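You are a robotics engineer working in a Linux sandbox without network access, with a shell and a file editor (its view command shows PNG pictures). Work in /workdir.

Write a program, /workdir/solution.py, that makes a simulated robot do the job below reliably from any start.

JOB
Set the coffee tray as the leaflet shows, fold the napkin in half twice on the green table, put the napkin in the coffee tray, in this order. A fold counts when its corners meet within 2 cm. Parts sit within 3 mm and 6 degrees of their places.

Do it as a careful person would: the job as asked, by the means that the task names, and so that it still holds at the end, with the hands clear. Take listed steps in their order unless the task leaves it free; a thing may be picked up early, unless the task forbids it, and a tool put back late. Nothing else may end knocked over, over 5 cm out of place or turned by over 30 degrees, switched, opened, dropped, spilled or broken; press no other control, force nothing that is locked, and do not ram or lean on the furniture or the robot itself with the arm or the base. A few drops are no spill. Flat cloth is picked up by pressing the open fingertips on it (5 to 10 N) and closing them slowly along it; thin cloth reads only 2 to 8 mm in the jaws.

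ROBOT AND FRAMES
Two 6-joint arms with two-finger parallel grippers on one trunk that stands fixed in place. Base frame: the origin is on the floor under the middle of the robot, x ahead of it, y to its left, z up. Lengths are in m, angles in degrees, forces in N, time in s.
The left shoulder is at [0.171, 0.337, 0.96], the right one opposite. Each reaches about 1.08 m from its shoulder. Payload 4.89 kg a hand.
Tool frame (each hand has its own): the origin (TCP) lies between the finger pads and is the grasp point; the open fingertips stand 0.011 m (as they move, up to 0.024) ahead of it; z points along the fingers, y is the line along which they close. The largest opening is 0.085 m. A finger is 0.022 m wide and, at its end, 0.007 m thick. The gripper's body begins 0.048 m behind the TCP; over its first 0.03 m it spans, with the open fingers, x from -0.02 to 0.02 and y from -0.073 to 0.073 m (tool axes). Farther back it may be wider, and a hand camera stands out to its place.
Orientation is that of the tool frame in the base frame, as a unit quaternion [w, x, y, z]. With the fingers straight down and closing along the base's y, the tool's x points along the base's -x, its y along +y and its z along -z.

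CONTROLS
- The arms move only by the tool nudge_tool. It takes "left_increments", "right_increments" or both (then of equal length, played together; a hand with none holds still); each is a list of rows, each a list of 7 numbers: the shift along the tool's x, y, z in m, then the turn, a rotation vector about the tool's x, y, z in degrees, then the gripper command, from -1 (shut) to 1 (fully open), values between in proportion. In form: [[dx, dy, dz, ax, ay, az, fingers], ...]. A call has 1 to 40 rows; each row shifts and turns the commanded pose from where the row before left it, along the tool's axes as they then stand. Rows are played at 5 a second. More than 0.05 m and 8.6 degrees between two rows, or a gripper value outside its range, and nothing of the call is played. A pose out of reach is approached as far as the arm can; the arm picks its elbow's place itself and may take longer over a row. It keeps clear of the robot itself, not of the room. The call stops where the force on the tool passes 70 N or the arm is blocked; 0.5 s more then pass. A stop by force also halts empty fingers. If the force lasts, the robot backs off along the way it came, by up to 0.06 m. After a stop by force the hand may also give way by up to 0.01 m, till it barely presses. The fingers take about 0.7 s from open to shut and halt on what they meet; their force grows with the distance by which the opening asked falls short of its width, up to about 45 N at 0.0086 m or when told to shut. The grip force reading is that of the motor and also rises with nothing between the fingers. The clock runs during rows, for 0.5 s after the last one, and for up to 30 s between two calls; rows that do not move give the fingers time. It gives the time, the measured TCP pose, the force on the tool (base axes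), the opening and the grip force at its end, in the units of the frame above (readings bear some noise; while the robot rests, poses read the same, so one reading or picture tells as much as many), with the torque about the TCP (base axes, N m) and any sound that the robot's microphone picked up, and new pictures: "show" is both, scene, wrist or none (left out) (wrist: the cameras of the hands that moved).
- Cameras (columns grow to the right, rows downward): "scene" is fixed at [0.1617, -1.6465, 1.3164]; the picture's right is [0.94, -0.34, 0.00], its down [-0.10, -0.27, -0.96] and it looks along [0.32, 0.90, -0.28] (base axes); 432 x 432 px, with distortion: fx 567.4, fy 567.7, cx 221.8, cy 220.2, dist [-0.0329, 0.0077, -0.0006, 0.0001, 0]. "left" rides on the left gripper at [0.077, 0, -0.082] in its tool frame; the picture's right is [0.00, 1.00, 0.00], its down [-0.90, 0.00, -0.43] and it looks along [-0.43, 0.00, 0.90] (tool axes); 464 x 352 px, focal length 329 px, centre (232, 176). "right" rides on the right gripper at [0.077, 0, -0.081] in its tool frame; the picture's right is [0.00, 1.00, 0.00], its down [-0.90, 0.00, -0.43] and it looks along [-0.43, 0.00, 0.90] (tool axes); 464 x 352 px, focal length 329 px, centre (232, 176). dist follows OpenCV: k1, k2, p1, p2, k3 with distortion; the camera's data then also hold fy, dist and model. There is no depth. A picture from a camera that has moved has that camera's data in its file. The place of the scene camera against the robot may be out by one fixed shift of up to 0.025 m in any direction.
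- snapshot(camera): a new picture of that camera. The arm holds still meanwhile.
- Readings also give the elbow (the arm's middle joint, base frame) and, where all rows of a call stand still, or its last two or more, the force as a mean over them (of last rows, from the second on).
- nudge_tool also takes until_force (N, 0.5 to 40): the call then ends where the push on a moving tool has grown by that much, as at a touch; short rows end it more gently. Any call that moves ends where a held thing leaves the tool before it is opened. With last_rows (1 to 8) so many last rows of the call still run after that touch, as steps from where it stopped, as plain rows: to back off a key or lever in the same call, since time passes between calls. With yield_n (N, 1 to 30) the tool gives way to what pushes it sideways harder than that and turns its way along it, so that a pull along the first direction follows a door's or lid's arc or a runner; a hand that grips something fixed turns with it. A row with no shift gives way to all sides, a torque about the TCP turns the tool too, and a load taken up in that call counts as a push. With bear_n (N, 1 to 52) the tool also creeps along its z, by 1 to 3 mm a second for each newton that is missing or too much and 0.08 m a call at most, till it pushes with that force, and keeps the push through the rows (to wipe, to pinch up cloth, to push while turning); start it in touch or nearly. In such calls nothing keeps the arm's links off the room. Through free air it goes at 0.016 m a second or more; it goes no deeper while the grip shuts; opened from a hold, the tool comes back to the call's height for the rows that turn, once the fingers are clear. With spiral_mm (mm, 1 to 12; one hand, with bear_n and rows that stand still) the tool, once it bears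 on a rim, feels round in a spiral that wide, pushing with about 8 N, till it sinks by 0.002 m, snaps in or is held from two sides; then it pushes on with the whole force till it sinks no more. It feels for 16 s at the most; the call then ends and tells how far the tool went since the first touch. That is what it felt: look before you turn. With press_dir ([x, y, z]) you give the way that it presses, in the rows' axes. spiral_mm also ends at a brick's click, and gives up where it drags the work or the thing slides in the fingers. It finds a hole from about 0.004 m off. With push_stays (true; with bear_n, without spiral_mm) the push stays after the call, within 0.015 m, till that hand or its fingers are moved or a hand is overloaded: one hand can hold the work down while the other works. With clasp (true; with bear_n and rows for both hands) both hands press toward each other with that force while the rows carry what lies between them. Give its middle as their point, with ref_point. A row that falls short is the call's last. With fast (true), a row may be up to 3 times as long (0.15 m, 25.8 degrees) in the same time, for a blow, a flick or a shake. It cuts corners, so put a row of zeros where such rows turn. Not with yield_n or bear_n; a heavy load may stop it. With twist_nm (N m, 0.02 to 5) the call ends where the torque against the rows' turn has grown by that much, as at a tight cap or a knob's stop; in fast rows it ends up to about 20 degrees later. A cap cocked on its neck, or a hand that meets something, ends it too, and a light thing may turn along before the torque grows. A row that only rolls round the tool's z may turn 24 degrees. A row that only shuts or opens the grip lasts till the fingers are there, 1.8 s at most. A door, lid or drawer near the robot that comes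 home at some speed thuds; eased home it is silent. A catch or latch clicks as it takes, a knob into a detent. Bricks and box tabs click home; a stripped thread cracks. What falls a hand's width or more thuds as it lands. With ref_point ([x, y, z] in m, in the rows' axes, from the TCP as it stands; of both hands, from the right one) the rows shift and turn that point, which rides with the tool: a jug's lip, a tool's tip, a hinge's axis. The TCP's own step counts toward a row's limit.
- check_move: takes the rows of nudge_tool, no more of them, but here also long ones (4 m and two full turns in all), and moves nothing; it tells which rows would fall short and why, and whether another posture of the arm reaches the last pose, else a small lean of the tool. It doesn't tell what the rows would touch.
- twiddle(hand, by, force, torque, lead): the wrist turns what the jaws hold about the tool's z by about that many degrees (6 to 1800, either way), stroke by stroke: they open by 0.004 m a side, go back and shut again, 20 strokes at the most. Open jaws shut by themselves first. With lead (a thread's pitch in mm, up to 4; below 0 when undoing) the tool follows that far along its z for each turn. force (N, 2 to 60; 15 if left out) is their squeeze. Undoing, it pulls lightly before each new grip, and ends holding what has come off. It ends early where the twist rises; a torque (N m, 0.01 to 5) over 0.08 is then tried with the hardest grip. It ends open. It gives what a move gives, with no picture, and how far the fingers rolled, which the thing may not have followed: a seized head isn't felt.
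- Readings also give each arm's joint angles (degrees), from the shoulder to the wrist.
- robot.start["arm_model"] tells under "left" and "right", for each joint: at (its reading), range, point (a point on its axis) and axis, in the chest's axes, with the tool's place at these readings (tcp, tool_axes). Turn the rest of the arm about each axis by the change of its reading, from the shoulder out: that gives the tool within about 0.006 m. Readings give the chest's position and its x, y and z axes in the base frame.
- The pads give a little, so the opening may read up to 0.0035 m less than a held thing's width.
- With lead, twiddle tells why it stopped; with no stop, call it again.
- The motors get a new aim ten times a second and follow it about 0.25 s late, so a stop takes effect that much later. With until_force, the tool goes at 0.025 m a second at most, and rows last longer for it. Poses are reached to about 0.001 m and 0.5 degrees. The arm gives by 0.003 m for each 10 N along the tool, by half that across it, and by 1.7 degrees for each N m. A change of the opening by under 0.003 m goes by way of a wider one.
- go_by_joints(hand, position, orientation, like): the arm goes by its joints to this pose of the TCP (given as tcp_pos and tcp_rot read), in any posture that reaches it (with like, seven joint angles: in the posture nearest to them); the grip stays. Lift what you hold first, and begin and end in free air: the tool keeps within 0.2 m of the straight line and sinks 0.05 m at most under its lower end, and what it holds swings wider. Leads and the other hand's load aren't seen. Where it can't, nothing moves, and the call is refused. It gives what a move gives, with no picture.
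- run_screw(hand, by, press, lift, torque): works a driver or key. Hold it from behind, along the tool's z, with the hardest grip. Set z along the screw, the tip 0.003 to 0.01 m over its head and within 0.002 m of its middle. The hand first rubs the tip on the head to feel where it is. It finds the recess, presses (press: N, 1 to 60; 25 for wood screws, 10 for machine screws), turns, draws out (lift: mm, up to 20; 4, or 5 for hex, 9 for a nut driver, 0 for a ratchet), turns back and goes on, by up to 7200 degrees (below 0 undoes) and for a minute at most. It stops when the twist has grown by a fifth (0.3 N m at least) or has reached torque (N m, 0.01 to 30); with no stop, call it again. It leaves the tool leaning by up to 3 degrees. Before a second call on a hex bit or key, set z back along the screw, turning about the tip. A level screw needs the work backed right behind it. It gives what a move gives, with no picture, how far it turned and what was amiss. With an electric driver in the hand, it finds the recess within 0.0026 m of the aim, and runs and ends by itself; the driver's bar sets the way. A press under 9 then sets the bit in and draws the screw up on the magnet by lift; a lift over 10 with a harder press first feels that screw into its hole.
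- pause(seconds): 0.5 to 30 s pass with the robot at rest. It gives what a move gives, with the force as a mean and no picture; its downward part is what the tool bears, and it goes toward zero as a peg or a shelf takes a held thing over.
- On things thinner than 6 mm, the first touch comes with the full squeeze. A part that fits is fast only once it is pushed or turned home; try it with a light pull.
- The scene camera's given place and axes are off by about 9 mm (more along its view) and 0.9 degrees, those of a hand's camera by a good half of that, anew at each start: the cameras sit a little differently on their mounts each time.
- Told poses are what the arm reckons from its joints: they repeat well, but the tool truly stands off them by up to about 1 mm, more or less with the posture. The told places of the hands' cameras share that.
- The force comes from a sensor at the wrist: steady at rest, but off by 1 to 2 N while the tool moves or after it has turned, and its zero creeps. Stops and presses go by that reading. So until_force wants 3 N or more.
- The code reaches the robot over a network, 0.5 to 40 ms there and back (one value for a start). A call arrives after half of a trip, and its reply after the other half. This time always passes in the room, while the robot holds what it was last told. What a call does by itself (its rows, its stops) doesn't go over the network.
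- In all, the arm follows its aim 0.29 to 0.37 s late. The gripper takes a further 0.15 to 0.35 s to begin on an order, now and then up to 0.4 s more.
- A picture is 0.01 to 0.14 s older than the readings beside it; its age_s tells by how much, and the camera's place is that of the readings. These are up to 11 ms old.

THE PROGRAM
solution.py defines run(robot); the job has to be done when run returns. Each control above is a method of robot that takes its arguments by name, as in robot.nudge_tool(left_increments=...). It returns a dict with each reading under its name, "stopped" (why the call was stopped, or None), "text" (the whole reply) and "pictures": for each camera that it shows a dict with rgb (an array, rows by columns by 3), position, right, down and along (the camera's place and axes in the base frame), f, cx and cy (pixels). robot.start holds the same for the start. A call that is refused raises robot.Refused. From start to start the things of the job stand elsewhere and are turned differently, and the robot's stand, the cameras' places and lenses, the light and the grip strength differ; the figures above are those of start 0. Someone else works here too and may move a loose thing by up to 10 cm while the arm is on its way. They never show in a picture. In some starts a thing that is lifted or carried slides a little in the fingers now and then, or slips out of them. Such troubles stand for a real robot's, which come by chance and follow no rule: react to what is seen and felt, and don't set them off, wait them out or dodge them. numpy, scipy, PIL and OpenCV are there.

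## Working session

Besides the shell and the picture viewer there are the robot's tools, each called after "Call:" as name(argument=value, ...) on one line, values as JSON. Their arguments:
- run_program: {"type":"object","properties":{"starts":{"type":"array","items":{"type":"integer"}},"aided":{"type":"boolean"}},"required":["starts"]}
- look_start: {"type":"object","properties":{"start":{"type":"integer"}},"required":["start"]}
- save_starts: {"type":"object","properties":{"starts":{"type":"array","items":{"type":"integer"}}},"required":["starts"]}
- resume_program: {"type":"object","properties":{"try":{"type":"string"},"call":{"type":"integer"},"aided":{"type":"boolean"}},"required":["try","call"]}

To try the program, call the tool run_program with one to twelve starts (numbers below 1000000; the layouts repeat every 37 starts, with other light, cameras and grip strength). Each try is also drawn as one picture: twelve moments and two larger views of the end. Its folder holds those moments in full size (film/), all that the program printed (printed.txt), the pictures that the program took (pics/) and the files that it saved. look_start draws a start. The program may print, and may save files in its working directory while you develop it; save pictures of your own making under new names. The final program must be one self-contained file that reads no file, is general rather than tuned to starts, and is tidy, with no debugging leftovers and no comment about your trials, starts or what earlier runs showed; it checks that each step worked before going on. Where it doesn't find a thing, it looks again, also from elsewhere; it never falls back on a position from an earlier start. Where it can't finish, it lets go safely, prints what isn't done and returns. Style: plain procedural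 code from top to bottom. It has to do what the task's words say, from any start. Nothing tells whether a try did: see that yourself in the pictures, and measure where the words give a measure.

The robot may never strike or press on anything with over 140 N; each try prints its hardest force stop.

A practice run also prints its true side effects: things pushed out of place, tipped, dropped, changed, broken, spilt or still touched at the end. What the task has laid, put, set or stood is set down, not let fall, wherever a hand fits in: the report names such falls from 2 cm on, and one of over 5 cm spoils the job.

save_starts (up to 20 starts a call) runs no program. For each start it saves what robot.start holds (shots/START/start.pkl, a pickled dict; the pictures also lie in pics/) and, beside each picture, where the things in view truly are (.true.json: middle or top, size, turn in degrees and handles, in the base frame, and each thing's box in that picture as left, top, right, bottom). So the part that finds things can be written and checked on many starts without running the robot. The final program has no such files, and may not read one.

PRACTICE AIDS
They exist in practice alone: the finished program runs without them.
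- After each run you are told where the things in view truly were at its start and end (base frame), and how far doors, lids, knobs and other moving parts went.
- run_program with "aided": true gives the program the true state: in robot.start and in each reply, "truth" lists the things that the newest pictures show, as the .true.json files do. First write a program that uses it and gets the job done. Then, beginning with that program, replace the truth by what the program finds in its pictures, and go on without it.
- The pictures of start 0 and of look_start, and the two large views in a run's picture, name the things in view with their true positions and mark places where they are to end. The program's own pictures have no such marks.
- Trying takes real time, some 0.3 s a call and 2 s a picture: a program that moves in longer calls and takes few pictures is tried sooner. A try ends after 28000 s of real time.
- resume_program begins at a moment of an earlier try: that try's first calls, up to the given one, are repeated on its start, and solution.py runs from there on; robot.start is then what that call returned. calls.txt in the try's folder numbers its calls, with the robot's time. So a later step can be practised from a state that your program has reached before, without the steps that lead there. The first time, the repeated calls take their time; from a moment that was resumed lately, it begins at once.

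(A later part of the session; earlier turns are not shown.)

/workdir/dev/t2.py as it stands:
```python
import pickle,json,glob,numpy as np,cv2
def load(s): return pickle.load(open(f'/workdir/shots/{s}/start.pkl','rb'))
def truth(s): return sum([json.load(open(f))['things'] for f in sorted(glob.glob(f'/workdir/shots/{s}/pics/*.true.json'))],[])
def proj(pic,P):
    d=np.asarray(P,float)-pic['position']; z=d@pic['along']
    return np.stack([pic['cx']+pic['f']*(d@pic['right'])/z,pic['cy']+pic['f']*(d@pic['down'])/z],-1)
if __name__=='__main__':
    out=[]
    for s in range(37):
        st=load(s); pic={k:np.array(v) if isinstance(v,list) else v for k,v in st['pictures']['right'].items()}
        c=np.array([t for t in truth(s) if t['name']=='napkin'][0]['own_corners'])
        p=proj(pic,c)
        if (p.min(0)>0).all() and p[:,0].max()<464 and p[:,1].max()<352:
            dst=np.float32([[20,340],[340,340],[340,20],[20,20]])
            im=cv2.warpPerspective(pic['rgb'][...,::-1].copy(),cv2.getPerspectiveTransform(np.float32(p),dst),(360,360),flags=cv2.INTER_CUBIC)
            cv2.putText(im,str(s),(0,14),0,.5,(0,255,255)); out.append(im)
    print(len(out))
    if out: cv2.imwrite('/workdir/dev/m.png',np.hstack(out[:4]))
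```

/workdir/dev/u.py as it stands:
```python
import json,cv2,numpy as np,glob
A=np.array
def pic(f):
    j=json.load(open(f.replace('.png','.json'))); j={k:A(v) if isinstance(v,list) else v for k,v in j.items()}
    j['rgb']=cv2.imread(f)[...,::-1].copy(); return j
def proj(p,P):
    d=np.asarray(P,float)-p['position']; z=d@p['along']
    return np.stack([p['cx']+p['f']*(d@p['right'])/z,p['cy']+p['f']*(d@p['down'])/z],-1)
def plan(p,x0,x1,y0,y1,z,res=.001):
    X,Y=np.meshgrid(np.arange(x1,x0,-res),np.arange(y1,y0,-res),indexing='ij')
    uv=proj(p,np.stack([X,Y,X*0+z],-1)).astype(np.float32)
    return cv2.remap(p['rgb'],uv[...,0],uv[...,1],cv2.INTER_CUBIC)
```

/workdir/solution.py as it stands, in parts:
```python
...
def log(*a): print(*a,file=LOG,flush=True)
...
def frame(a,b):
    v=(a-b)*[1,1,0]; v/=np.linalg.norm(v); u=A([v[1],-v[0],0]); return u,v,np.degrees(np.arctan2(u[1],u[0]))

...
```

View /workdir/dev/m.png

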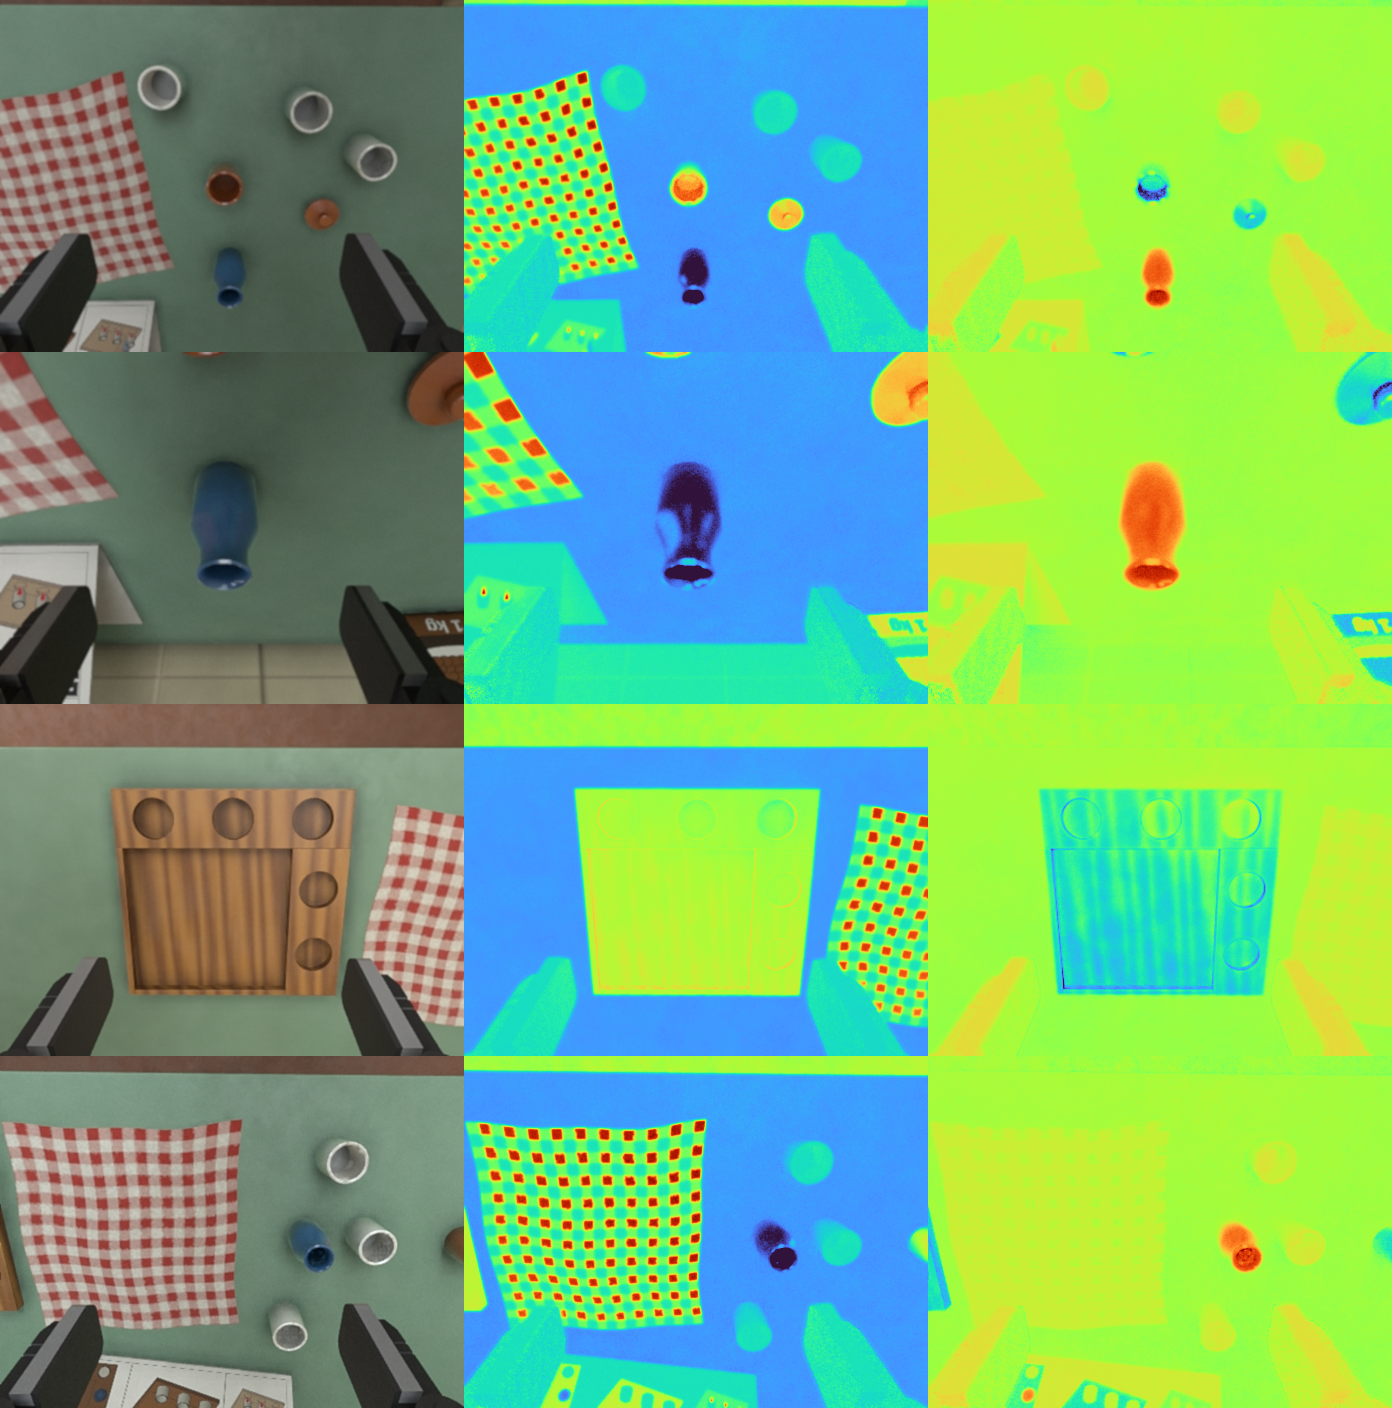

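```bash
mkdir -p /workdir/src; cd /workdir/src; cat > a_core.py <<'E'
"""Set the coffee tray, fold the napkin twice and lay it in the tray.

Lengths are in metres and angles in degrees, in the robot's base frame.
"""
import cv2
import numpy as np
from scipy.optimize import least_squares
from scipy.spatial.transform import Rotation

EX, EY, EZ = np.eye(3)
SIDE = {"left": 1, "right": -1}
OTHER = {"left": "right", "right": "left"}
OPEN = 0.085
REACH = 0.80
CAMERA_PLACE = np.array([0.077, 0.0, -0.082])
CAMERA_ALONG = np.array([-0.43, 0.0, 0.903])

TABLE_Z = 0.74
CLOTH_Z = 0.7412
TRAY_FLOOR_Z = 0.746
TRAY_TOP_Z = 0.758
TRAVEL_Z = 0.89

# The tray in its own frame.
TRAY_HALF = np.array([0.138, 0.143])
RECESS = np.array([0.031, -0.031])
RECESS_HALF = np.array([0.098, 0.103])
POCKET_RADIUS = 0.025

# The leaflet's steps: the part, its place in the tray and the height of its foot there.
LEAFLET = [
    ("sugar pot", (0.075, 0.108), TRAY_FLOOR_Z),
    ("lid", (0.075, 0.108), TRAY_FLOOR_Z + 0.040),
    ("carafe", (-0.015, 0.108), TRAY_FLOOR_Z),
    ("beaker", (-0.103, 0.0947), TRAY_FLOOR_Z),
    ("beaker", (-0.103, 0.0), TRAY_FLOOR_Z),
    ("beaker", (-0.103, -0.0947), TRAY_FLOOR_Z),
]

# Each part: its colour, its outline as (height, radius), the width that the
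# fingers hold and the height of the fingertips over its foot.
PARTS = {
    "sugar pot": dict(colour="clay", outline=[(0.002, 0.024), (0.0455, 0.024)], width=0.048, tips=0.022),
    "lid": dict(colour="clay", outline=[(0.006, 0.0245), (0.009, 0.0245), (0.016, 0.008), (0.030, 0.008)],
                width=0.016, tips=0.018),
    "carafe": dict(colour="blue", outline=[(0.002, 0.024), (0.045, 0.024), (0.072, 0.0155), (0.0855, 0.0175)],
                   width=0.048, tips=0.026),
    "beaker": dict(colour="white", outline=[(0.002, 0.024), (0.0555, 0.024)], width=0.048, tips=0.024),
}
PART_RADIUS = 0.0245

NAPKIN = 0.303

state = {}


# ---------------------------------------------------------------- geometry

def norm(vector, axis=None):
    return np.linalg.norm(vector, axis=axis)


def turn(axis, degrees):
    return Rotation.from_rotvec(np.radians(degrees) * np.asarray(axis, float)).as_matrix()


def heading(vector):
    return np.degrees(np.arctan2(vector[1], vector[0]))


def direction(degrees):
    return turn(EZ, degrees)[:, 0]


def at_height(point, z):
    return np.array([point[0], point[1], z])


def downward(yaw=0.0, tilt=0.0):
    """Fingers down, leaning toward the heading `yaw`; the camera sits behind them."""
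    return turn(EZ, yaw) @ turn(EY, 180 - tilt)


def tip_lead(opening):
    """How far the fingertips stand ahead of the TCP."""
    return float(np.interp(opening, [0.02, 0.04, 0.06, OPEN], [0.024, 0.0222, 0.0187, 0.011]))


def stretch(hand, position, rotation):
    """The span from shoulder to wrist that a pose asks of the arm."""
    wrist = position - 0.242 * rotation[:, 2] - [0.06, 0.42 * SIDE[hand], 0.96]
    angle = np.arctan2(wrist[1], wrist[0]) + SIDE[hand] * np.arcsin(0.134 / max(np.hypot(*wrist[:2]), 0.135))
    outward = np.array([np.cos(angle), np.sin(angle), 0])
    link = np.cross(rotation[:, 2], np.cross(EZ, outward))
    joint = wrist - 0.1 * link / norm(link)
    return np.hypot(joint @ outward, joint[2])


def from_shoulder(hand, point):
    return heading(np.asarray(point)[:2] - [0.06, 0.42 * SIDE[hand]])


def in_tray(place, z, tray=None):
    x, y, yaw = state["tray"] if tray is None else tray
    return np.array([x, y, 0]) + turn(EZ, yaw) @ at_height(place, z)


# ------------------------------------------------------------------ motion

def pose(hand):
    return state["pose"][hand]


def opening(hand):
    return state["reply"][hand + "_gripper_width"]


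def take_reply(reply, asked):
    """Keep the newest readings and an estimate of each hand's commanded pose."""
    state["reply"] = reply
    for hand in SIDE:
        position = np.array(reply[hand + "_tcp_pos"], float)
        rotation = Rotation.from_quat(np.roll(reply[hand + "_tcp_rot"], -1)).as_matrix()
        if hand in asked and not reply["stopped"]:
            shift = position - asked[hand][0]
            twist = Rotation.from_matrix(asked[hand][1].T @ rotation).as_rotvec()
            if norm(shift) < 0.0015 and norm(twist) < 0.012:
                position = asked[hand][0] + 0.35 * shift
                rotation = asked[hand][1] @ Rotation.from_rotvec(0.35 * twist).as_matrix()
        state["pose"][hand] = position, rotation


def play(paths, **options):
    """Run each hand through its list of (position, rotation, opening); tell why it stopped, if it did."""
    length = len(next(iter(paths.values())))
    for first in range(0, length, 38):
        rows, asked = {}, {}
        for hand, path in paths.items():
            position, rotation = pose(hand)
            rows[hand + "_increments"] = []
            for goal, aim, width in path[first:first + 38]:
                rows[hand + "_increments"].append([
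                    *(rotation.T @ (goal - position)).tolist(),
                    *Rotation.from_matrix(rotation.T @ aim).as_rotvec(degrees=True).tolist(),
                    float(np.clip(2 * width / OPEN - 1, -1, 1))])
                position, rotation = goal, aim
            asked[hand] = position, rotation
            state["grip"][hand] = width
        take_reply(state["robot"].nudge_tool(**rows, **options), asked)
        dbg_call(asked, options)  #DBG
        if state["reply"]["stopped"]:
            return state["reply"]["stopped"]
        if not options and any(norm(pose(hand)[0] - asked[hand][0]) > 0.015 for hand in paths):
            return "out of reach"
    return None


def line(start, end, count):
    """`count` even steps from one (position, rotation, opening) to another."""
    twist = Rotation.from_matrix(start[1].T @ end[1]).as_rotvec()
    return [(start[0] + (end[0] - start[0]) * t, start[1] @ Rotation.from_rotvec(twist * t).as_matrix(),
             start[2] + (end[2] - start[2]) * t) for t in np.arange(1, count + 1) / count]


def route(stops, step=0.04, swing=7.5, rows=1, hold=0):
    """Paths for the hands through their lists of stops; None keeps what the stop before had."""
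    paths = {hand: [] for hand in stops}
    last = {hand: (*pose(hand), state["grip"][hand]) for hand in stops}
    for goals in zip(*stops.values()):
        goals = {hand: tuple(old if new is None else np.asarray(new, float) for old, new in zip(last[hand], goal))
                 for hand, goal in zip(stops, goals)}
        count = rows
        for hand, goal in goals.items():
            angle = np.degrees(Rotation.from_matrix(last[hand][1].T @ goal[1]).magnitude())
            count = max(count, int(np.ceil(max(norm(goal[0] - last[hand][0]) / step, angle / swing))))
        for hand in stops:
            paths[hand] += line(last[hand], goals[hand], count)
        last = goals
    return {hand: path + path[-1:] * hold for hand, path in paths.items()}


def try_move(stops, step=0.04, swing=7.5, rows=1, hold=0, **options):
    return play(route(stops, step, swing, rows, hold), **options)


def move(stops, **options):
    stopped = try_move(stops, **options)
    if stopped:
        raise RuntimeError("a move was cut short: " + stopped)


def yaw_of(rotation):
    return heading(-rotation[:, 0] + rotation[:, 2] * abs(rotation[2, 0]))


def travel(hand, position, rotation, width=None, height=TRAVEL_Z, **options):
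    """Stops that lead up to `height`, across and down to a pose, turning the wrist through its middle."""
    start, now = pose(hand)
    high = max(height, min(start[2], position[2]))
    first, last = at_height(start, max(high, start[2])), at_height(position, max(high, position[2]))
    stops = [(first, None, None)] if start[2] < high - 0.002 else []
    if abs(yaw_of(now) - yaw_of(rotation)) > 150:
        stops.append(((first + last) / 2, downward((yaw_of(now) + yaw_of(rotation)) / 2, 10), width))
    stops.append((last, rotation, width))
    if position[2] < high - 0.002:
        stops.append((position, None, None))
    return try_move({hand: stops}, **options)


def park(hand):
    position = np.array([0.5, 0.6 * SIDE[hand], 1.0])
    if norm(pose(hand)[0] - position) > 0.02:
        travel(hand, position, downward(), OPEN)
E
cat > b_vision.py <<'E'


# ------------------------------------------------------------------ vision

def make_view(hand, picture):
    """A picture with its camera, its colours relative to the table's green and the fingers masked out."""
    rgb = picture["rgb"].astype(np.float32)
    logs = np.log(cv2.GaussianBlur(rgb, (0, 0), 0.6) + 4)
    tint = np.dstack([logs[..., 0] - logs[..., 1], logs[..., 2] - logs[..., 1], logs[..., 1]])
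    few = tint[::4, ::4].reshape(-1, 3)
    few = few[(few[:, 0] < -0.08) & (few[:, 0] > -0.45) & (few[:, 1] < -0.02) & (few[:, 2] > 3.8)]
    if len(few) > 300 or hand not in state["green"]:
        state["green"][hand] = np.median(few, 0) if len(few) else np.array([-0.18, -0.15, 4.85])
    view = dict(hand=hand, rgb=rgb, tint=(tint - state["green"][hand]).astype(np.float32), f=picture["f"],
                centre=np.array([picture["cx"], picture["cy"]]), told_eye=np.array(picture["position"]),
                told_axes=np.column_stack([picture["right"], picture["down"], picture["along"]]))
    view = mounted(view, state["mount"][hand])
    position, rotation = pose(hand)
    width = opening(hand)
    hidden = np.zeros(rgb.shape[:2], np.uint8)
    for side in (1, -1):
        finger = [(x * half, side * y, z) for x in (1, -1) for half, y, z in (
            (0.013, width / 2 - 0.002, tip_lead(width) + 0.002), (0.014, width / 2 + 0.011, tip_lead(width) + 0.002),
            (0.016, width / 2 + 0.028, tip_lead(width) - 0.035), (0.021, 0.075, -0.05), (0.021, width / 2 - 0.015, -0.04))]
        outline = cv2.convexHull(to_pixels(view, position + finger @ rotation.T).astype(np.int32))
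        cv2.fillConvexPoly(hidden, outline, 1)
    view["free"] = 1 - cv2.dilate(hidden, np.ones((7, 7), np.uint8)).astype(np.float32)
    return view


def look(hand):
    reply = state["robot"].snapshot(camera=hand)
    dbg_picture(hand, reply)  #DBG
    return make_view(hand, reply["pictures"][hand])


def mounted(view, mount):
    """The view with its camera shifted and turned on its mount."""
    return dict(view, eye=view["told_eye"] + view["told_axes"] @ mount[:3],
                axes=view["told_axes"] @ Rotation.from_rotvec(mount[3:]).as_matrix())


def to_pixels(view, points):
    local = (np.asarray(points, float) - view["eye"]) @ view["axes"]
    return local[..., :2] / np.maximum(local[..., 2:], 0.01) * view["f"] + view["centre"]


def to_plane(view, pixels, z):
    flat = (np.asarray(pixels, float) - view["centre"]) / view["f"]
    rays = np.concatenate([flat, np.ones_like(flat[..., :1])], -1) @ view["axes"].T
    return view["eye"] + rays * (z - view["eye"][2]) / np.minimum(rays[..., 2:], -0.01)


def sample(view, image, points):
    """The image's values at a two-dimensional array of points in the room; zero outside the picture."""
    pixels = to_pixels(view, points).astype(np.float32)
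    return cv2.remap(image, pixels[..., 0], pixels[..., 1], cv2.INTER_LINEAR)


def grid(centre, half, z, cell):
    steps = np.arange(-half, half + cell / 2, cell)
    x, y = np.meshgrid(centre[0] + steps, centre[1] + steps, indexing="ij")
    return np.dstack([x, y, np.full_like(x, z)])


def ramp(values, low, high):
    return np.clip((values - low) / (high - low), 0, 1)


def colour(view, name):
    """How much each pixel has of a colour, from 0 to 1."""
    red, blue, light = np.moveaxis(view["tint"], 2, 0)
    if name == "green":
        share = ramp(red, 0.16, 0.06) * ramp(abs(blue), 0.2, 0.1)
    elif name == "white":
        share = ramp(red, 0.06, 0.16) * ramp(red, 0.42, 0.32) * ramp(abs(blue - 0.12), 0.2, 0.12) * ramp(light, -1.2, -0.9)
    elif name == "clay":
        share = ramp(red + 0.4 * blue, 0.40, 0.56) * ramp(blue, 0.06, -0.02)
    elif name == "blue":
        share = ramp(blue - 0.3 * red, 0.16, 0.32)
    elif name == "wood":
        share = ramp(red, 0.2, 0.35) * ramp(blue, -0.03, -0.13)
    else:
        share = ramp(red, 0.72, 0.88) * ramp(blue, -0.08, 0.0)
    return (share * view["free"]).astype(np.float32)


def edge_shifts(view, image, points, normals, reach):
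    """How far along each normal the image falls most steeply, by how much, and whether that is in view.

    In an image of several channels any change counts as a fall.
    """
    steps = np.linspace(-reach, reach, 25)
    across = points[:, None] + normals[:, None] * steps[:, None]
    fall = -np.diff(sample(view, image, across), axis=1)
    fall = norm(fall, 2) if fall.ndim == 3 else np.maximum(fall, 0)
    fall = cv2.GaussianBlur(fall, (7, 1), 1.2)
    peak = np.maximum(fall - 0.7 * fall.max(1, keepdims=True), 0)
    peak *= abs(np.arange(24) - fall.argmax(1)[:, None]) <= 4
    shifts = peak @ (steps[1:] + steps[:-1]) / 2 / (peak.sum(1) + 1e-9)
    return shifts, fall.max(1), sample(view, view["free"], across).min(1) > 0.9


def robust_fit(rows, values, weights, scale):
    """Least squares that lets go of values which disagree by much more than `scale`."""
    trust = weights
    for widen in (6, 3, 1.5, 1, 1):
        fit = np.linalg.solve(rows.T @ (rows * trust[:, None]) + 0.05 * np.eye(rows.shape[1]), rows.T @ (values * trust))
        trust = weights / (1 + ((values - rows @ fit) / (scale * widen)) ** 2) ** 2
    return fit


def calibrate(views, centre):
    """Find how the camera sits on its mount: the napkin's pattern must agree between the views."""
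    plan = grid(centre, 0.15, CLOTH_Z, 0.001)
    mount = np.zeros(6)
    for reach in (14, 6, 3):
        placed = [mounted(view, mount) for view in views]
        flats = [sample(view, view["tint"][..., 0] * view["free"], plan) for view in placed]
        pairs = []
        for i in range(len(views)):
            for j in range(min(i, 1) if reach > 10 else i):
                here, there = [], []
                for row in range(35, 270, 25):
                    for column in range(35, 270, 25):
                        patch = flats[i][row - 20:row + 21, column - 20:column + 21]
                        if patch.std() < 0.1 or patch.min() < 0.08:
                            continue
                        window = flats[j][row - 20 - reach:row + 21 + reach, column - 20 - reach:column + 21 + reach]
                        match = cv2.matchTemplate(window, patch, cv2.TM_CCOEFF_NORMED)
                        a, b = np.unravel_index(match.argmax(), match.shape)
                        if match[a, b] < 0.93 or min(a, b) == 0 or max(a, b) == 2 * reach:
                            continue
                        shift = [k - reach + 0.5 * (m[0] - m[2]) / (m[0] - 2 * m[1] + m[2])
                                 for k, m in ((a, match[a - 1:a + 2, b]), (b, match[a, b - 1:b + 2]))]
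                        here.append(plan[row, column])
                        there.append(plan[row, column] + at_height(shift, 0) * 0.001)
                if here:
                    pairs.append((i, j, to_pixels(placed[i], here), to_pixels(placed[j], there)))

        def misfit(trial):
            tried = [mounted(view, trial) for view in views]
            gaps = [(to_plane(tried[i], a, CLOTH_Z) - to_plane(tried[j], b, CLOTH_Z))[:, :2].ravel() * 1000
                    for i, j, a, b in pairs]
            return np.concatenate(gaps + [trial * [100, 100, 100, 50, 50, 50]])

        result = least_squares(misfit, mount, loss="cauchy", f_scale=1.5 if reach > 10 else 0.5, x_scale=0.001)
        mount = result.x
    dbg("calibrated", len(result.fun), np.median(abs(result.fun)), mount[:3] * 1000, np.degrees(mount[3:]))  #DBG
    return mount if len(result.fun) > 150 and np.median(abs(result.fun)) < 0.5 else None


def part_outline(view, kind, foot):
    """Points on a part's outline as the view sees it, with their normals; its glossy lower wall is left out."""
    heights, radii = np.array(PARTS[kind]["outline"]).T
    levels = np.unique(np.concatenate([heights, np.linspace(heights[0], heights[-1], 16)]))
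    radii = np.interp(levels, heights, radii)
    angles = np.linspace(0, 2 * np.pi, 72, endpoint=False)
    normals = np.column_stack([np.cos(angles), np.sin(angles), 0 * angles])
    points = foot + radii[:, None, None] * normals + levels[:, None, None] * EZ
    rays = points - view["eye"]
    along = (foot[2] + levels - view["eye"][2])[:, None, None] / rays[..., 2]
    crossing = view["eye"][:2] - foot[:2] + rays[..., :2] * along[..., None]
    keep = (norm(crossing, 3) - radii[:, None, None]).min(0) > -0.00015
    if kind != "lid":
        keep &= (levels > 0.02)[:, None]
    return points[keep], np.broadcast_to(normals, points.shape)[keep]


def fit_part(view, kind, foot):
    """Draw a part's outline onto the picture; give its foot and the share of the outline that fits."""
    share = colour(view, PARTS[kind]["colour"])
    pixel = norm(foot - view["eye"]) / view["f"]
    for image, reach in ((share, 0.014), (share, 0.009), (share, 0.005), (view["rgb"], 4 * pixel), (view["rgb"], 3 * pixel)):
        points, normals = part_outline(view, kind, foot)
        shifts, fall, seen = edge_shifts(view, image, points, normals, reach)
        weights = seen * ramp(fall, 0.01, 0.05)
        foot = foot + at_height(robust_fit(normals[:, :2], shifts, weights, max(reach / 5, pixel)), 0)
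    points, normals = part_outline(view, kind, foot)
    margin = 0.0015 + 2 * pixel
    inner, outer = sample(view, share, np.stack([points - normals * margin, points + normals * margin]))
    fits = (inner > 0.4) & (outer < 0.4) & (abs(shifts.mean()) < 0.002)
    return foot, fits.mean()


def is_hollow(view, foot):
    """Whether the top of a sugar pot standing here is darker inside than at its rim."""
    angles = np.linspace(0, 2 * np.pi, 36, endpoint=False)
    ring = np.column_stack([np.cos(angles), np.sin(angles), 0 * angles])
    inside, rim = sample(view, view["tint"][..., 2], foot + 0.045 * EZ + np.array([0.015, 0.022])[:, None, None] * ring)
    return np.median(rim - inside)


def find_parts(view, z=TABLE_Z):
    """The upright parts that a view shows, as (fit, kind, foot)."""
    found = []
    for name in ("clay", "blue", "white"):
        mask = cv2.morphologyEx((colour(view, name) > 0.5).astype(np.uint8), cv2.MORPH_CLOSE, np.ones((5, 5), np.uint8))
        for contour in cv2.findContours(mask, cv2.RETR_EXTERNAL, cv2.CHAIN_APPROX_SIMPLE)[0]:
            cv2.drawContours(mask, [contour], 0, 1, -1)
        depth = cv2.distanceTransform(mask, cv2.DIST_L2, 5)
        for _ in range(12):
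            _, radius, _, pixel = cv2.minMaxLoc(depth)
            if radius < 7:
                break
            cv2.circle(depth, pixel, int(radius * 1.6), 0, -1)
            for kind in (kind for kind in PARTS if PARTS[kind]["colour"] == name):
                point = to_plane(view, pixel, z + 0.6 * PARTS[kind]["outline"][-1][0])
                if 0.012 < radius * ((point - view["eye"]) @ view["axes"][:, 2]) / view["f"] < 0.034:
                    foot, fit = fit_part(view, kind, at_height(point, z))
                    found.append((fit, kind, foot))
    return found
E
cat > /workdir/dev/build.py <<'E'
import sys,glob,re
# build.py [dbg] [extra files]: writes solution.py
dbg='dbg' in sys.argv[1:]
src=''.join(open(f).read() for f in sorted(glob.glob('/workdir/src/*.py')))
if dbg:
    src+=open('/workdir/dev/dbg.py').read()
    for f in sys.argv[2:]: src+='\n'+open(f).read()
else: src=''.join(l for l in src.splitlines(True) if '#DBG' not in l)
open('/workdir/solution.py','w').write(src); compile(src,'solution.py','exec'); print(len(src.splitlines()),'lines')
E
cat > /workdir/dev/off.py <<'E'
# offline use of the sources
import sys,glob,json,pickle; sys.path.insert(0,'/workdir/dev')
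exec(''.join(open(f).read() for f in sorted(glob.glob('/workdir/src/*.py'))))
from u import pic
from t2 import truth,load
A=np.array
np.set_printoptions(precision=4,suppress=True,linewidth=200)
VERB=[False]
def dbg(*a):
    if VERB[0]: print(*a)
def dbg_call(*a): pass
def dbg_picture(*a): pass
def reset(): state.clear(); state.update(green={},mount={h:np.zeros(6) for h in SIDE},pose={},reply={},grip={})
reset()
CAX=A([[0,1,0],[-.9037,0,-.4282],[-.4282,0,.9037]]).T
def vw(f,w=.085):
    p=pic(f); h='left' if 'left' in f.split('/')[-1] else 'right'
    R=np.column_stack([p['right'],p['down'],p['along']])@CAX.T
    state['pose'][h]=p['position']-R@A([.0775,0,-.0815]),R; state['reply'][h+'_gripper_width']=w
    return make_view(h,p)
KIND={'coffee beaker':'beaker','sugar pot':'sugar pot','sugar pot lid':'lid','milk carafe':'carafe'}
def draw(v,P,im,c=(0,255,255),k=1):
    for q in to_pixels(v,P).reshape(-1,2): cv2.circle(im,tuple(((q+.5)*k*8-4).astype(int).tolist()),4,c,-1,cv2.LINE_AA,3)
E
cat > /workdir/dev/t6.py <<'E'
exec(open('/workdir/dev/off.py').read())
import time
M=pickle.load(open('dev/mounts020.pkl','rb')); ims=[]
for s in (0,1,5,17):
    reset(); T=[(KIND[t['name']],A(t['centre'])) for t in truth(s) if t['name'] in KIND]
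    for h in SIDE: state['mount'][h]=M[s,h]
    for f in sorted(glob.glob(f'runs/020_start{s}/pics/*left.png'))[6:]:
        v=vw(f); t0=time.time(); F=find_parts(v); t0=time.time()-t0; out=[]
        im=np.uint8(v['rgb'][...,::-1]*(.6+.4*v['free'][...,None])).copy()
        for fit,k,p in F:
            e=min([(p-c)[:2] for kk,c in T if kk==k],key=norm)
            if fit>.4: out.append('%s %.2f (%.1f %.1f)%s'%(k[0],fit,*e*1000,' h%.2f'%is_hollow(v,p) if k[0] in 'sl' else '')); draw(v,part_outline(v,k,p)[0],im)
        print(s,f[-12:-9],'%.2fs'%t0,' | '.join(out)); ims.append(im)
cv2.imwrite('dev/m.png',np.vstack([np.hstack(ims[i:i+3]) for i in (0,3,6)]))
E
cd /workdir; python dev/t6.py
```

```text
0 060 0.16s l 0.94 (-37.9 -144.1) h0.05 | s 0.73 (36.7 131.0) h0.01 | l 0.99 (1.3 0.9) h0.02 | c 1.00 (-3.2 -0.9) | c 0.48 (15.6 -0.6) | b 1.00 (0.2 -0.7) | b 1.00 (0.2 -0.1) | b 0.83 (-2.2 -3.5)
0 062 0.10s s 0.75 (36.7 147.1) h0.03 | l 0.93 (1.3 -0.6) h0.01 | b 1.00 (-0.6 0.8) | b 1.00 (0.3 -0.3)
0 066 0.23s l 0.92 (-0.8 -0.0) h0.01 | c 0.87 (-26.9 6.4) | c 0.49 (87.2 -21.2) | b 1.00 (1.2 -0.0) | b 0.57 (1.6 0.7)
0 069 0.05s b 1.00 (0.5 0.0)
0 073 0.16s s 0.49 (-3.1 0.9) h0.36 | l 0.77 (1.2 1.3) h-0.01 | c 0.87 (-15.2 -0.1) | c 0.44 (76.0 0.8) | b 0.45 (0.6 -0.4) | b 0.40 (116.7 -42.8) | b 0.41 (341.1 -43.6) | b 0.44 (531.8 -106.4)
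0 076 0.12s s 0.93 (0.3 -0.2) h1.10
0 080 0.04s l 0.81 (2.6 -0.1) h-0.01 | b 1.00 (0.8 0.3)
0 083 0.04s l 0.89 (0.8 -0.1) h0.16
0 087 0.11s l 0.44 (1.6 2.3) h0.00 | c 1.00 (2.3 -0.5) | b 0.46 (217.6 -28.4)
0 090 0.07s l 0.52 (0.1 2.2) h0.00 | c 0.98 (70.3 -29.7)
1 061 0.11s s 0.93 (-0.6 4.0) h0.23 | c 0.69 (-2.4 5.4) | b 0.75 (0.3 4.0) | b 1.00 (-0.1 0.6) | b 0.64 (-1.3 1.4)
1 065 0.05s b 1.00 (3.7 -0.3)
1 068 0.04s b 1.00 (2.7 -0.1)
1 078 0.06s c 0.87 (1.5 0.9) | b 0.98 (2.1 -0.3)
5 060 0.17s s 0.74 (-3.6 0.7) h0.61 | l 0.77 (2.7 3.4) h0.01 | b 1.00 (-0.5 -2.2) | b 1.00 (-0.6 0.3) | b 1.00 (1.2 1.8)
5 062 0.12s l 0.91 (3.1 1.9) h0.04 | c 0.87 (1.4 0.4) | b 1.00 (1.6 1.5) | b 1.00 (0.0 3.3) | b 0.91 (-1.7 3.3)
5 066 0.12s l 0.91 (2.4 2.7) h0.01 | b 1.00 (2.5 1.2) | b 0.42 (134.0 -39.7)
5 069 0.10s s 0.41 (41.7 129.4) h0.00 | s 0.41 (41.8 129.4) h0.00 | l 0.76 (1.1 2.5) h0.04 | b 1.00 (1.6 1.2)
17 059 0.20s c 0.87 (-0.4 -0.6) | c 0.90 (-0.4 0.0) | b 1.00 (-0.3 -0.1) | b 0.83 (-1.9 -2.6) | b 1.00 (1.0 0.3) | b 0.48 (124.6 -10.1)
17 061 0.15s s 0.72 (-3.8 -2.3) h0.59 | l 0.87 (-0.1 1.3) h0.09 | c 0.84 (-0.4 0.3) | c 0.84 (-0.4 0.3) | b 1.00 (-0.2 0.8) | b 1.00 (-0.1 0.3) | b 1.00 (0.5 0.1)
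17 064 0.17s s 0.53 (-3.2 -0.3) h0.20 | c 0.69 (-0.6 0.7) | b 0.97 (1.1 0.9) | b 0.99 (1.9 0.6)
17 068 0.08s c 0.55 (0.3 0.3) | b 1.00 (0.5 0.8)
17 072 0.15s l 0.95 (1.9 1.6) h0.02 | s 0.58 (-3.3 1.5) h0.44 | b 0.42 (2.0 -0.0)
17 075 0.04s s 0.99 (-0.5 1.1) h0.93
17 079 0.08s l 1.00 (1.0 1.2) h0.01 | s 0.44 (29.7 -1.9) h-0.01
17 082 0.06s l 0.89 (0.4 0.8) h0.17
17 086 0.11s c 0.97 (2.5 0.6) | b 0.97 (1.5 1.4) | b 0.94 (2.2 1.4) | b 0.65 (19.8 0.1)
17 089 0.08s c 0.83 (0.5 0.3) | b 0.94 (0.6 0.9)
```

View /workdir/dev/m.png

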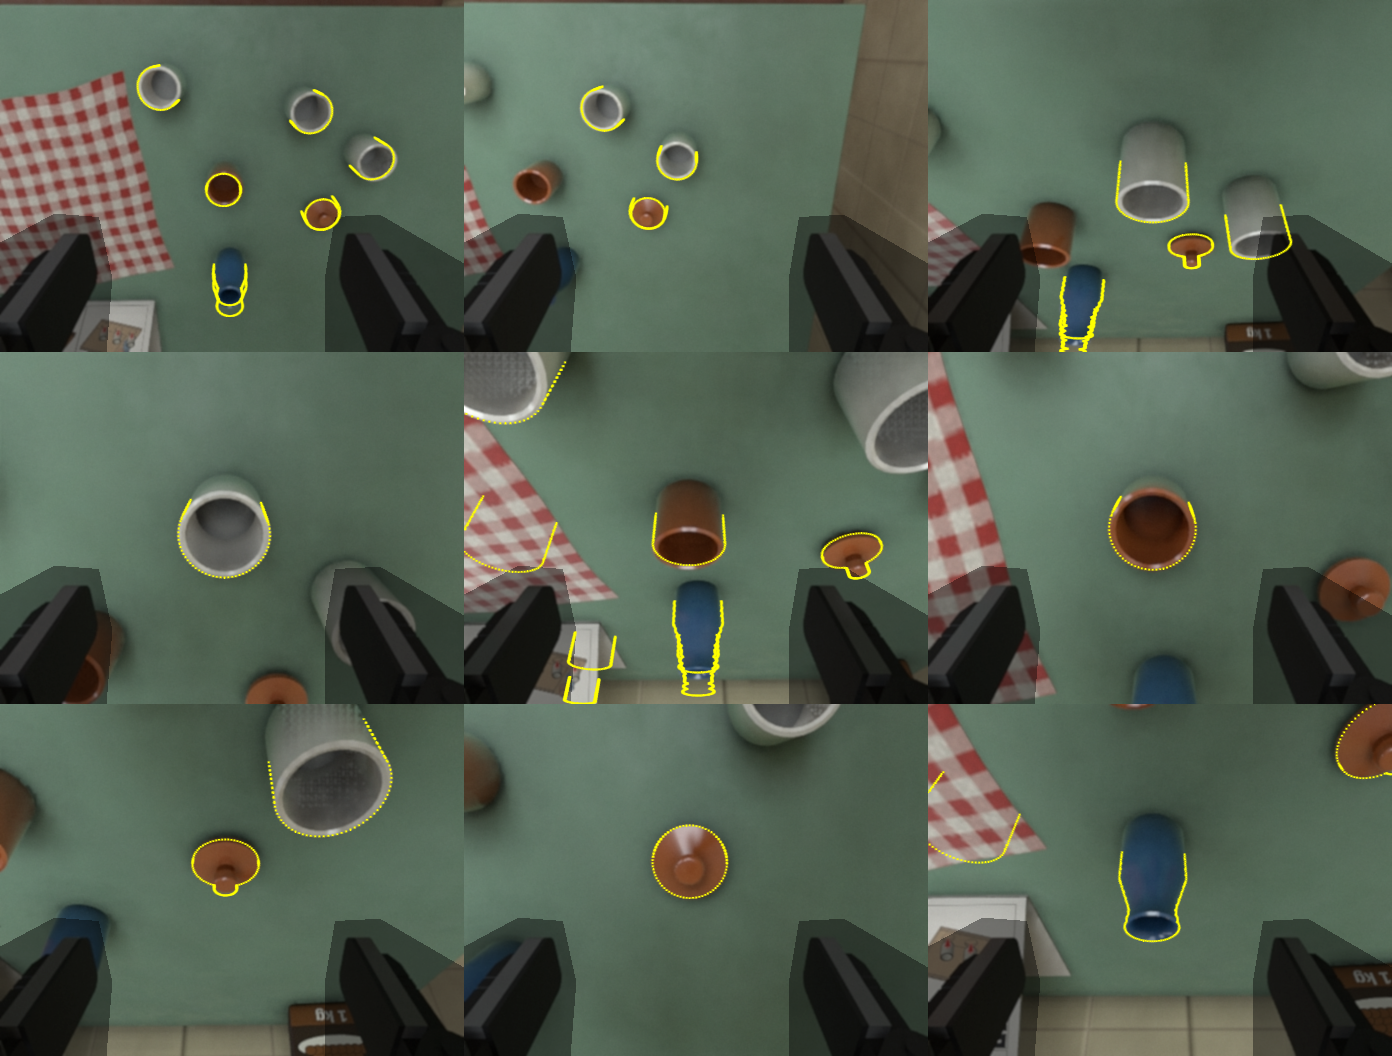

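```bash
cd /workdir; python - <<'E'
s=open('src/b_vision.py').read()
a=s.index('def fit_part'); 
s=s[:a]+'''def fit_part(view, kind, foot):
    """Draw a part's outline onto the picture; give its foot and the share of the outline that fits."""
    pixel = norm(foot - view["eye"]) / view["f"]
    share = colour(view, PARTS[kind]["colour"])
    gloss = cv2.getStructuringElement(cv2.MORPH_ELLIPSE, (2 * int(0.003 / pixel + 1.5) + 1,) * 2)
    body = np.maximum(share, cv2.dilate(share, gloss) * (1 - colour(view, "green")))
    for image, reach in ((body, 0.014), (body, 0.009), (body, 0.005), (view["rgb"], 4 * pixel), (view["rgb"], 3 * pixel)):
        points, normals = part_outline(view, kind, foot)
        shifts, fall, seen = edge_shifts(view, image, points, normals, reach)
        weights = seen * ramp(fall, 0.01, 0.05)
        foot = foot + at_height(robust_fit(normals[:, :2], shifts, weights, max(reach / 5, pixel)), 0)
    points, normals = part_outline(view, kind, foot)
    margin = normals * (0.001 + 2 * pixel)
    fits = (sample(view, body, (points - margin)[None]) > 0.4) & (sample(view, share, (points + margin)[None]) < 0.4)
    top = (points[:, 2] > points[:, 2].max() - 0.001) | (kind == "lid")
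    return foot, min(fits.mean(), fits[0, top].mean()) * ramp(top.sum(), 0, 15)


def is_hollow(view, top):
    """Whether a round top at this place is darker inside than at its rim, as an open pot is."""
    angles = np.linspace(0, 2 * np.pi, 36, endpoint=False)
    ring = np.column_stack([np.cos(angles), np.sin(angles), 0 * angles])
    inside, rim = sample(view, view["tint"][..., 2], top + np.array([0.015, 0.022])[:, None, None] * ring)
    return np.median(rim - inside) > 0.3


def find_parts(view):
    """The parts that stand upright on the table in a view, best first, as (fit, kind, foot)."""
    found = []
    for name in ("clay", "blue", "white"):
        mask = (colour(view, name) > 0.5).astype(np.uint8)
        for contour in cv2.findContours(mask, cv2.RETR_CCOMP, cv2.CHAIN_APPROX_SIMPLE)[0]:
            if cv2.contourArea(contour) < 150:
                cv2.drawContours(mask, [contour], 0, 1, -1)
        depth = cv2.distanceTransform(mask, cv2.DIST_L2, 5)
        for _ in range(14):
            _, radius, _, pixel = cv2.minMaxLoc(depth)
            if radius < 6:
                break
            cv2.circle(depth, pixel, int(radius * 1.6), 0, -1)
            for kind in (kind for kind in PARTS if PARTS[kind]["colour"] == name):
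                point = to_plane(view, pixel, TABLE_Z + (0.008 if kind == "lid" else 0.035))
                if 0.011 < radius * ((point - view["eye"]) @ view["axes"][:, 2]) / view["f"] < 0.034:
                    foot, fit = fit_part(view, kind, at_height(point, TABLE_Z))
                    top = foot + EZ * (0.008 if kind == "lid" else 0.045)
                    if fit > 0.6 and (name != "clay" or is_hollow(view, top) == (kind == "sugar pot")):
                        found.append((fit, kind, foot))
    return distinct(found)


def distinct(found):
    kept = []
    for fit, kind, foot in sorted(found, key=lambda entry: -entry[0]):
        if all(norm((foot - other)[:2]) > 0.04 for _, _, other in kept):
            kept.append((fit, kind, foot))
    return kept


def mosaic(views, name, plan):
    """The share of a colour at each point of a plan, over the views that see the point, and how many do."""
    seen = sum(sample(view, view["free"], plan) for view in views)
    return sum(sample(view, colour(view, name), plan) for view in views) / np.maximum(seen, 0.5), seen


def largest_patch(mask):
    count, labels, sizes, _ = cv2.connectedComponentsWithStats(mask.astype(np.uint8))
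    return labels == 1 + sizes[1:, cv2.CC_STAT_AREA].argmax() if count > 1 else labels > 0


def box_around(points):
    """Middle, turn (within 45 degrees of straight) and sides of the smallest box round some points."""
    middle, sides, angle = cv2.minAreaRect(points[:, :2].astype(np.float32))
    quarters = round(angle / 90)
    return np.array(middle), angle - 90 * quarters, np.roll(sides, quarters)


def find_tray(views):
    """The tray's place and turn, or None."""
    plan = grid([0.9, -0.25], 0.5, TRAY_TOP_Z, 0.004)
    wood = cv2.morphologyEx(mosaic(views, "wood", plan)[0], cv2.MORPH_OPEN, np.ones((3, 3), np.uint8))
    points = plan[largest_patch(wood > 0.5)]
    if len(points) < 1500:
        return None
    middle, yaw, _ = box_around(points)
    tray, fit = fit_tray(views, np.array([*middle, yaw]), 0.02)
    return tray if fit > 0.7 else None


def fit_tray(views, tray, first_reach=0.008):
    """Draw the tray's rim and pockets onto the pictures; give its pose and the share of the rim that fits."""
    along = np.linspace(-0.92, 0.92, 40)[:, None]
    sides = [(normal * TRAY_HALF + along * normal[::-1] * TRAY_HALF, np.tile(normal, (40, 1)))
             for normal in np.array([[1.0, 0], [-1, 0], [0, 1], [0, -1]])]
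    angles = np.linspace(0, 2 * np.pi, 40, endpoint=False)
    ring = np.column_stack([np.cos(angles), np.sin(angles)])
    pockets = [(place + POCKET_RADIUS * ring, ring) for _, place, z in LEAFLET if z == TRAY_FLOOR_Z]
    places, outward = (np.pad(np.concatenate(part), ((0, 0), (0, 1))) for part in zip(*sides, *pockets))
    on_rim = np.arange(len(places)) < 160
    for reach in (first_reach, first_reach / 2, 0.004, 0.003):
        rows, values, weights, counted = [], [], [], []
        for view in views:
            arms, normals = places @ turn(EZ, tray[2]).T, outward @ turn(EZ, tray[2]).T
            points = arms + at_height(tray, TRAY_TOP_Z)
            points[on_rim & (((view["eye"] - points) * normals).sum(1) > 0), 2] = TABLE_Z
            shifts, fall, seen = edge_shifts(view, view["rgb"], points, normals, reach)
            if reach > 0.004:
                shifts, fall, seen = edge_shifts(view, colour(view, "wood"), points, normals, reach)
                fall = fall * 30 * on_rim
            rows.append(np.column_stack([normals[:, :2], np.cross(arms, normals)[:, 2] / 0.14]))
            values.append(shifts)
            weights.append(seen * ramp(fall, 0.6, 2.0))
            counted.append(seen & on_rim)
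        rows, values, weights, counted = (np.concatenate(part) for part in (rows, values, weights, counted))
        step = robust_fit(rows, values, weights, max(reach / 5, 0.0006))
        tray = tray + step * [1, 1, np.degrees(1 / 0.14)]
    good = counted & (weights > 0.5) & (abs(values - rows @ step) < 0.0015)
    return tray, good.sum() / max(counted.sum(), 60)


def find_table_edge(views, near_y):
    """Where the green table begins in x, about this y, or None."""
    xs = np.arange(0.4, 0.95, 0.002)
    plan = np.dstack(np.broadcast_arrays(xs[None], near_y + np.linspace(-0.2, 0.2, 41)[:, None], TABLE_Z))
    green, seen = mosaic(views, "green", plan)
    rises = (green[:, 6:] > 0.8) & (green[:, :-6] < 0.2) & (seen[:, :-6] > 0.5) & (np.cumsum(green, 1)[:, :-6] < 2)
    if rises.any(1).sum() < 8:
        return None
    points = plan[:, 0].copy()
    points[:, 0] = np.median(xs[rises.argmax(1)][rises.any(1)]) + 0.004
    fits = [edge_shifts(view, view["rgb"], points, np.tile(EX, (41, 1)), 0.008) for view in views]
    return points[0, 0] + np.median(np.concatenate([shifts[seen] for shifts, _, seen in fits]))
'''
s=s.replace('''(0.013, width / 2 - 0.002, tip_lead(width) + 0.002), (0.014, width / 2 + 0.011, tip_lead(width) + 0.002),
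            (0.016, width / 2 + 0.028, tip_lead(width) - 0.035), (0.021, 0.075, -0.05), (0.021, width / 2 - 0.015, -0.04))]''',
'''(0.011, width / 2 - 0.001, tip_lead(width)), (0.011, width / 2 + 0.009, tip_lead(width)),
            (0.014, width / 2 + 0.022, tip_lead(width) - 0.04), (0.02, 0.07, -0.05), (0.011, width / 2 - 0.001, -0.04))]''')
open('src/b_vision.py','w').write(s)
E
sed -i "s/' h%.2f'%is_hollow(v,p) if k\[0\] in 'sl' else ''/''/" dev/t6.py; python dev/t6.py
cat > dev/t7.py <<'E'
exec(open('/workdir/dev/off.py').read())
M=pickle.load(open('dev/mounts020.pkl','rb')); ims=[]
for s in (0,1,5,17):
    reset(); T=A([t['centre'] for t in truth(s) if t['name']=='coffee tray' and 'centre' in t][0])
    for h in SIDE: state['mount'][h]=M[s,h]
    V=[vw(f) for f in sorted(glob.glob(f'runs/020_start{s}/pics/*right.png'))]
    for v in V[-4:]:
        t=find_tray([v]); 
        if t is None: print(s,None); continue
        t2,fit=fit_tray([v],t); print(s,((t[:2]-T[:2])*1000).round(1),t[2].round(2),((t2[:2]-T[:2])*1000).round(1),t2[2].round(2),round(fit,2))
    print('edge',find_table_edge(V,T[1]+.3)-T[0])
    VERB[0]=True; N=A([t for t in truth(s) if t['name']=='napkin'][0]['centre']); print(M[s,'right'][:3]*1000); calibrate(V[1:6]+V[:1],N)
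E
python dev/t7.py
```

```text
0 060 0.14s s 1.00 (-4.4 0.1) | l 1.00 (1.1 0.8) | c 1.00 (-3.2 -1.0) | b 1.00 (0.2 -0.7) | b 1.00 (0.2 -0.1) | b 0.66 (-1.7 -2.7)
0 062 0.10s b 1.00 (-0.7 1.3) | b 1.00 (0.3 -0.3) | l 0.98 (1.3 -0.6) | s 0.98 (-2.6 3.3)
0 066 0.25s l 1.00 (1.6 0.1) | b 1.00 (1.2 -0.1) | c 0.95 (14.5 -3.5) | s 0.68 (3.5 -1.7)
0 069 0.06s b 1.00 (0.5 0.0)
0 073 0.16s s 1.00 (2.1 0.1) | l 1.00 (1.0 0.9) | c 1.00 (8.0 -0.0)
0 076 0.12s s 1.00 (0.4 -0.2) | l 0.77 (0.4 0.6)
0 080 0.06s l 1.00 (2.6 -0.1) | b 1.00 (0.8 0.3)
0 083 0.06s l 0.91 (0.8 -0.1)
0 087 0.21s c 1.00 (2.4 -0.5)
0 090 0.07s c 1.00 (70.4 -29.7)
1 061 0.14s l 1.00 (-197.8 156.3) | b 0.99 (-0.1 0.6) | c 0.87 (0.6 1.2) | l 0.83 (3.3 -0.3) | b 0.72 (-1.3 1.6) | b 0.61 (0.2 4.1)
1 065 0.05s b 1.00 (3.7 -0.3)
1 068 0.02s b 0.99 (2.7 -0.1)
1 078 0.09s b 0.96 (2.1 -0.3)
5 060 0.24s s 1.00 (-3.6 0.7) | l 1.00 (2.4 3.1) | b 1.00 (-0.8 0.1) | b 1.00 (0.9 1.7) | b 0.79 (-0.5 -2.2)
5 062 0.16s b 1.00 (1.5 1.5) | b 1.00 (0.1 3.3) | l 0.98 (3.1 1.9) | c 0.93 (1.1 -0.2) | s 0.83 (-3.2 -0.3) | b 0.72 (-1.6 3.2) | b 0.62 (-53.1 -170.7)
5 066 0.14s l 1.00 (2.4 2.7) | b 1.00 (2.5 1.2) | s 0.72 (0.5 0.9)
5 069 0.10s b 1.00 (1.6 1.2) | l 0.79 (1.1 2.5)
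17 059 0.16s b 1.00 (-0.3 -0.1) | b 1.00 (1.0 0.3) | c 0.90 (-0.2 -0.6) | b 0.73 (-1.9 -2.6) | b 0.68 (114.2 -9.6)
17 061 0.23s s 1.00 (-4.0 -2.2) | b 1.00 (-0.1 0.8) | b 1.00 (-0.1 0.3) | b 1.00 (0.5 0.0) | l 0.91 (-0.1 1.3) | c 0.90 (-0.4 0.3)
17 064 0.21s b 0.97 (1.9 0.6) | b 0.97 (1.1 0.9) | s 0.83 (1.3 2.0)
17 068 0.10s b 1.00 (0.5 0.8) | c 0.77 (-0.4 1.0)
17 072 0.17s l 1.00 (1.9 1.6) | s 0.89 (1.3 1.3)
17 075 0.08s s 1.00 (-0.5 1.1) | l 0.79 (-0.5 1.1)
17 079 0.12s l 1.00 (1.0 1.2) | s 0.82 (0.1 1.3)
17 082 0.07s l 0.92 (0.4 0.8)
17 086 0.17s c 1.00 (2.5 0.6) | b 0.94 (1.5 1.4) | b 0.91 (2.2 1.4)
17 089 0.07s b 0.93 (0.6 0.9)
0 [-2.3  0.3] -0.13 [-2.3  0.3] -0.13 1.0
0 [-2.   0.4] -0.15 [-2.   0.4] -0.15 0.98
0 [-2.5  0.5] -0.14 [-2.5  0.5] -0.14 1.0
0 [-2.1  0. ] -0.2 [-2.1  0. ] -0.2 0.99
edge -0.18626531635807464
[  2.572    2.2982 -12.8782]
calibrated 1222 0.15524483093554836 [  2.5247   2.3786 -12.9596] [ 0.185  -0.3338  0.3879]
1 [-1.3  0.5] 0.05 [-1.3  0.5] 0.05 1.0
1 [-1.4  0.8] 0.07 [-1.4  0.8] 0.07 1.0
1 [-1.4  0.5] 0.05 [-1.4  0.5] 0.05 1.0
1 [-1.6  0.6] 0.0 [-1.6  0.6] 0.01 1.0
edge -0.18583650424754927
[ 1.6717  3.1266 -4.1553]
calibrated 1270 0.11053085972972942 [ 1.7907  3.2319 -4.5766] [-0.1741 -0.297   0.0801]
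5 [-1.1  0.4] -0.67 [-1.1  0.4] -0.67 1.0
5 [-1.3  0.6] -0.65 [-1.3  0.6] -0.64 1.0
5 [-1.5  1. ] -0.69 [-1.5  1. ] -0.68 1.0
5 [-1.9  0.4] -0.72 [-1.9  0.4] -0.72 1.0
edge -0.18555766376218508
[ 3.0663 -6.5457 -4.125 ]
calibrated 1430 0.13554654447736625 [ 2.6248 -6.7093 -4.1599] [-0.4487 -0.216  -0.4036]
17 [-0.4 -1.3] -0.05 [-0.4 -1.3] -0.06 0.97
17 [ 0.2 -1.3] 0.02 [ 0.2 -1.3] 0.02 1.0
17 [-0.1 -1.5] -0.06 [-0.1 -1.5] -0.06 0.97
17 [ 0.1 -1.8] -0.05 [ 0.2 -1.8] -0.05 0.98
edge -0.1843572905155645
[-3.2575 -1.5956 -1.6445]
calibrated 1418 0.16461198854850895 [-3.2789 -1.4639 -1.6739] [-0.0695  0.5545  0.1563]
```

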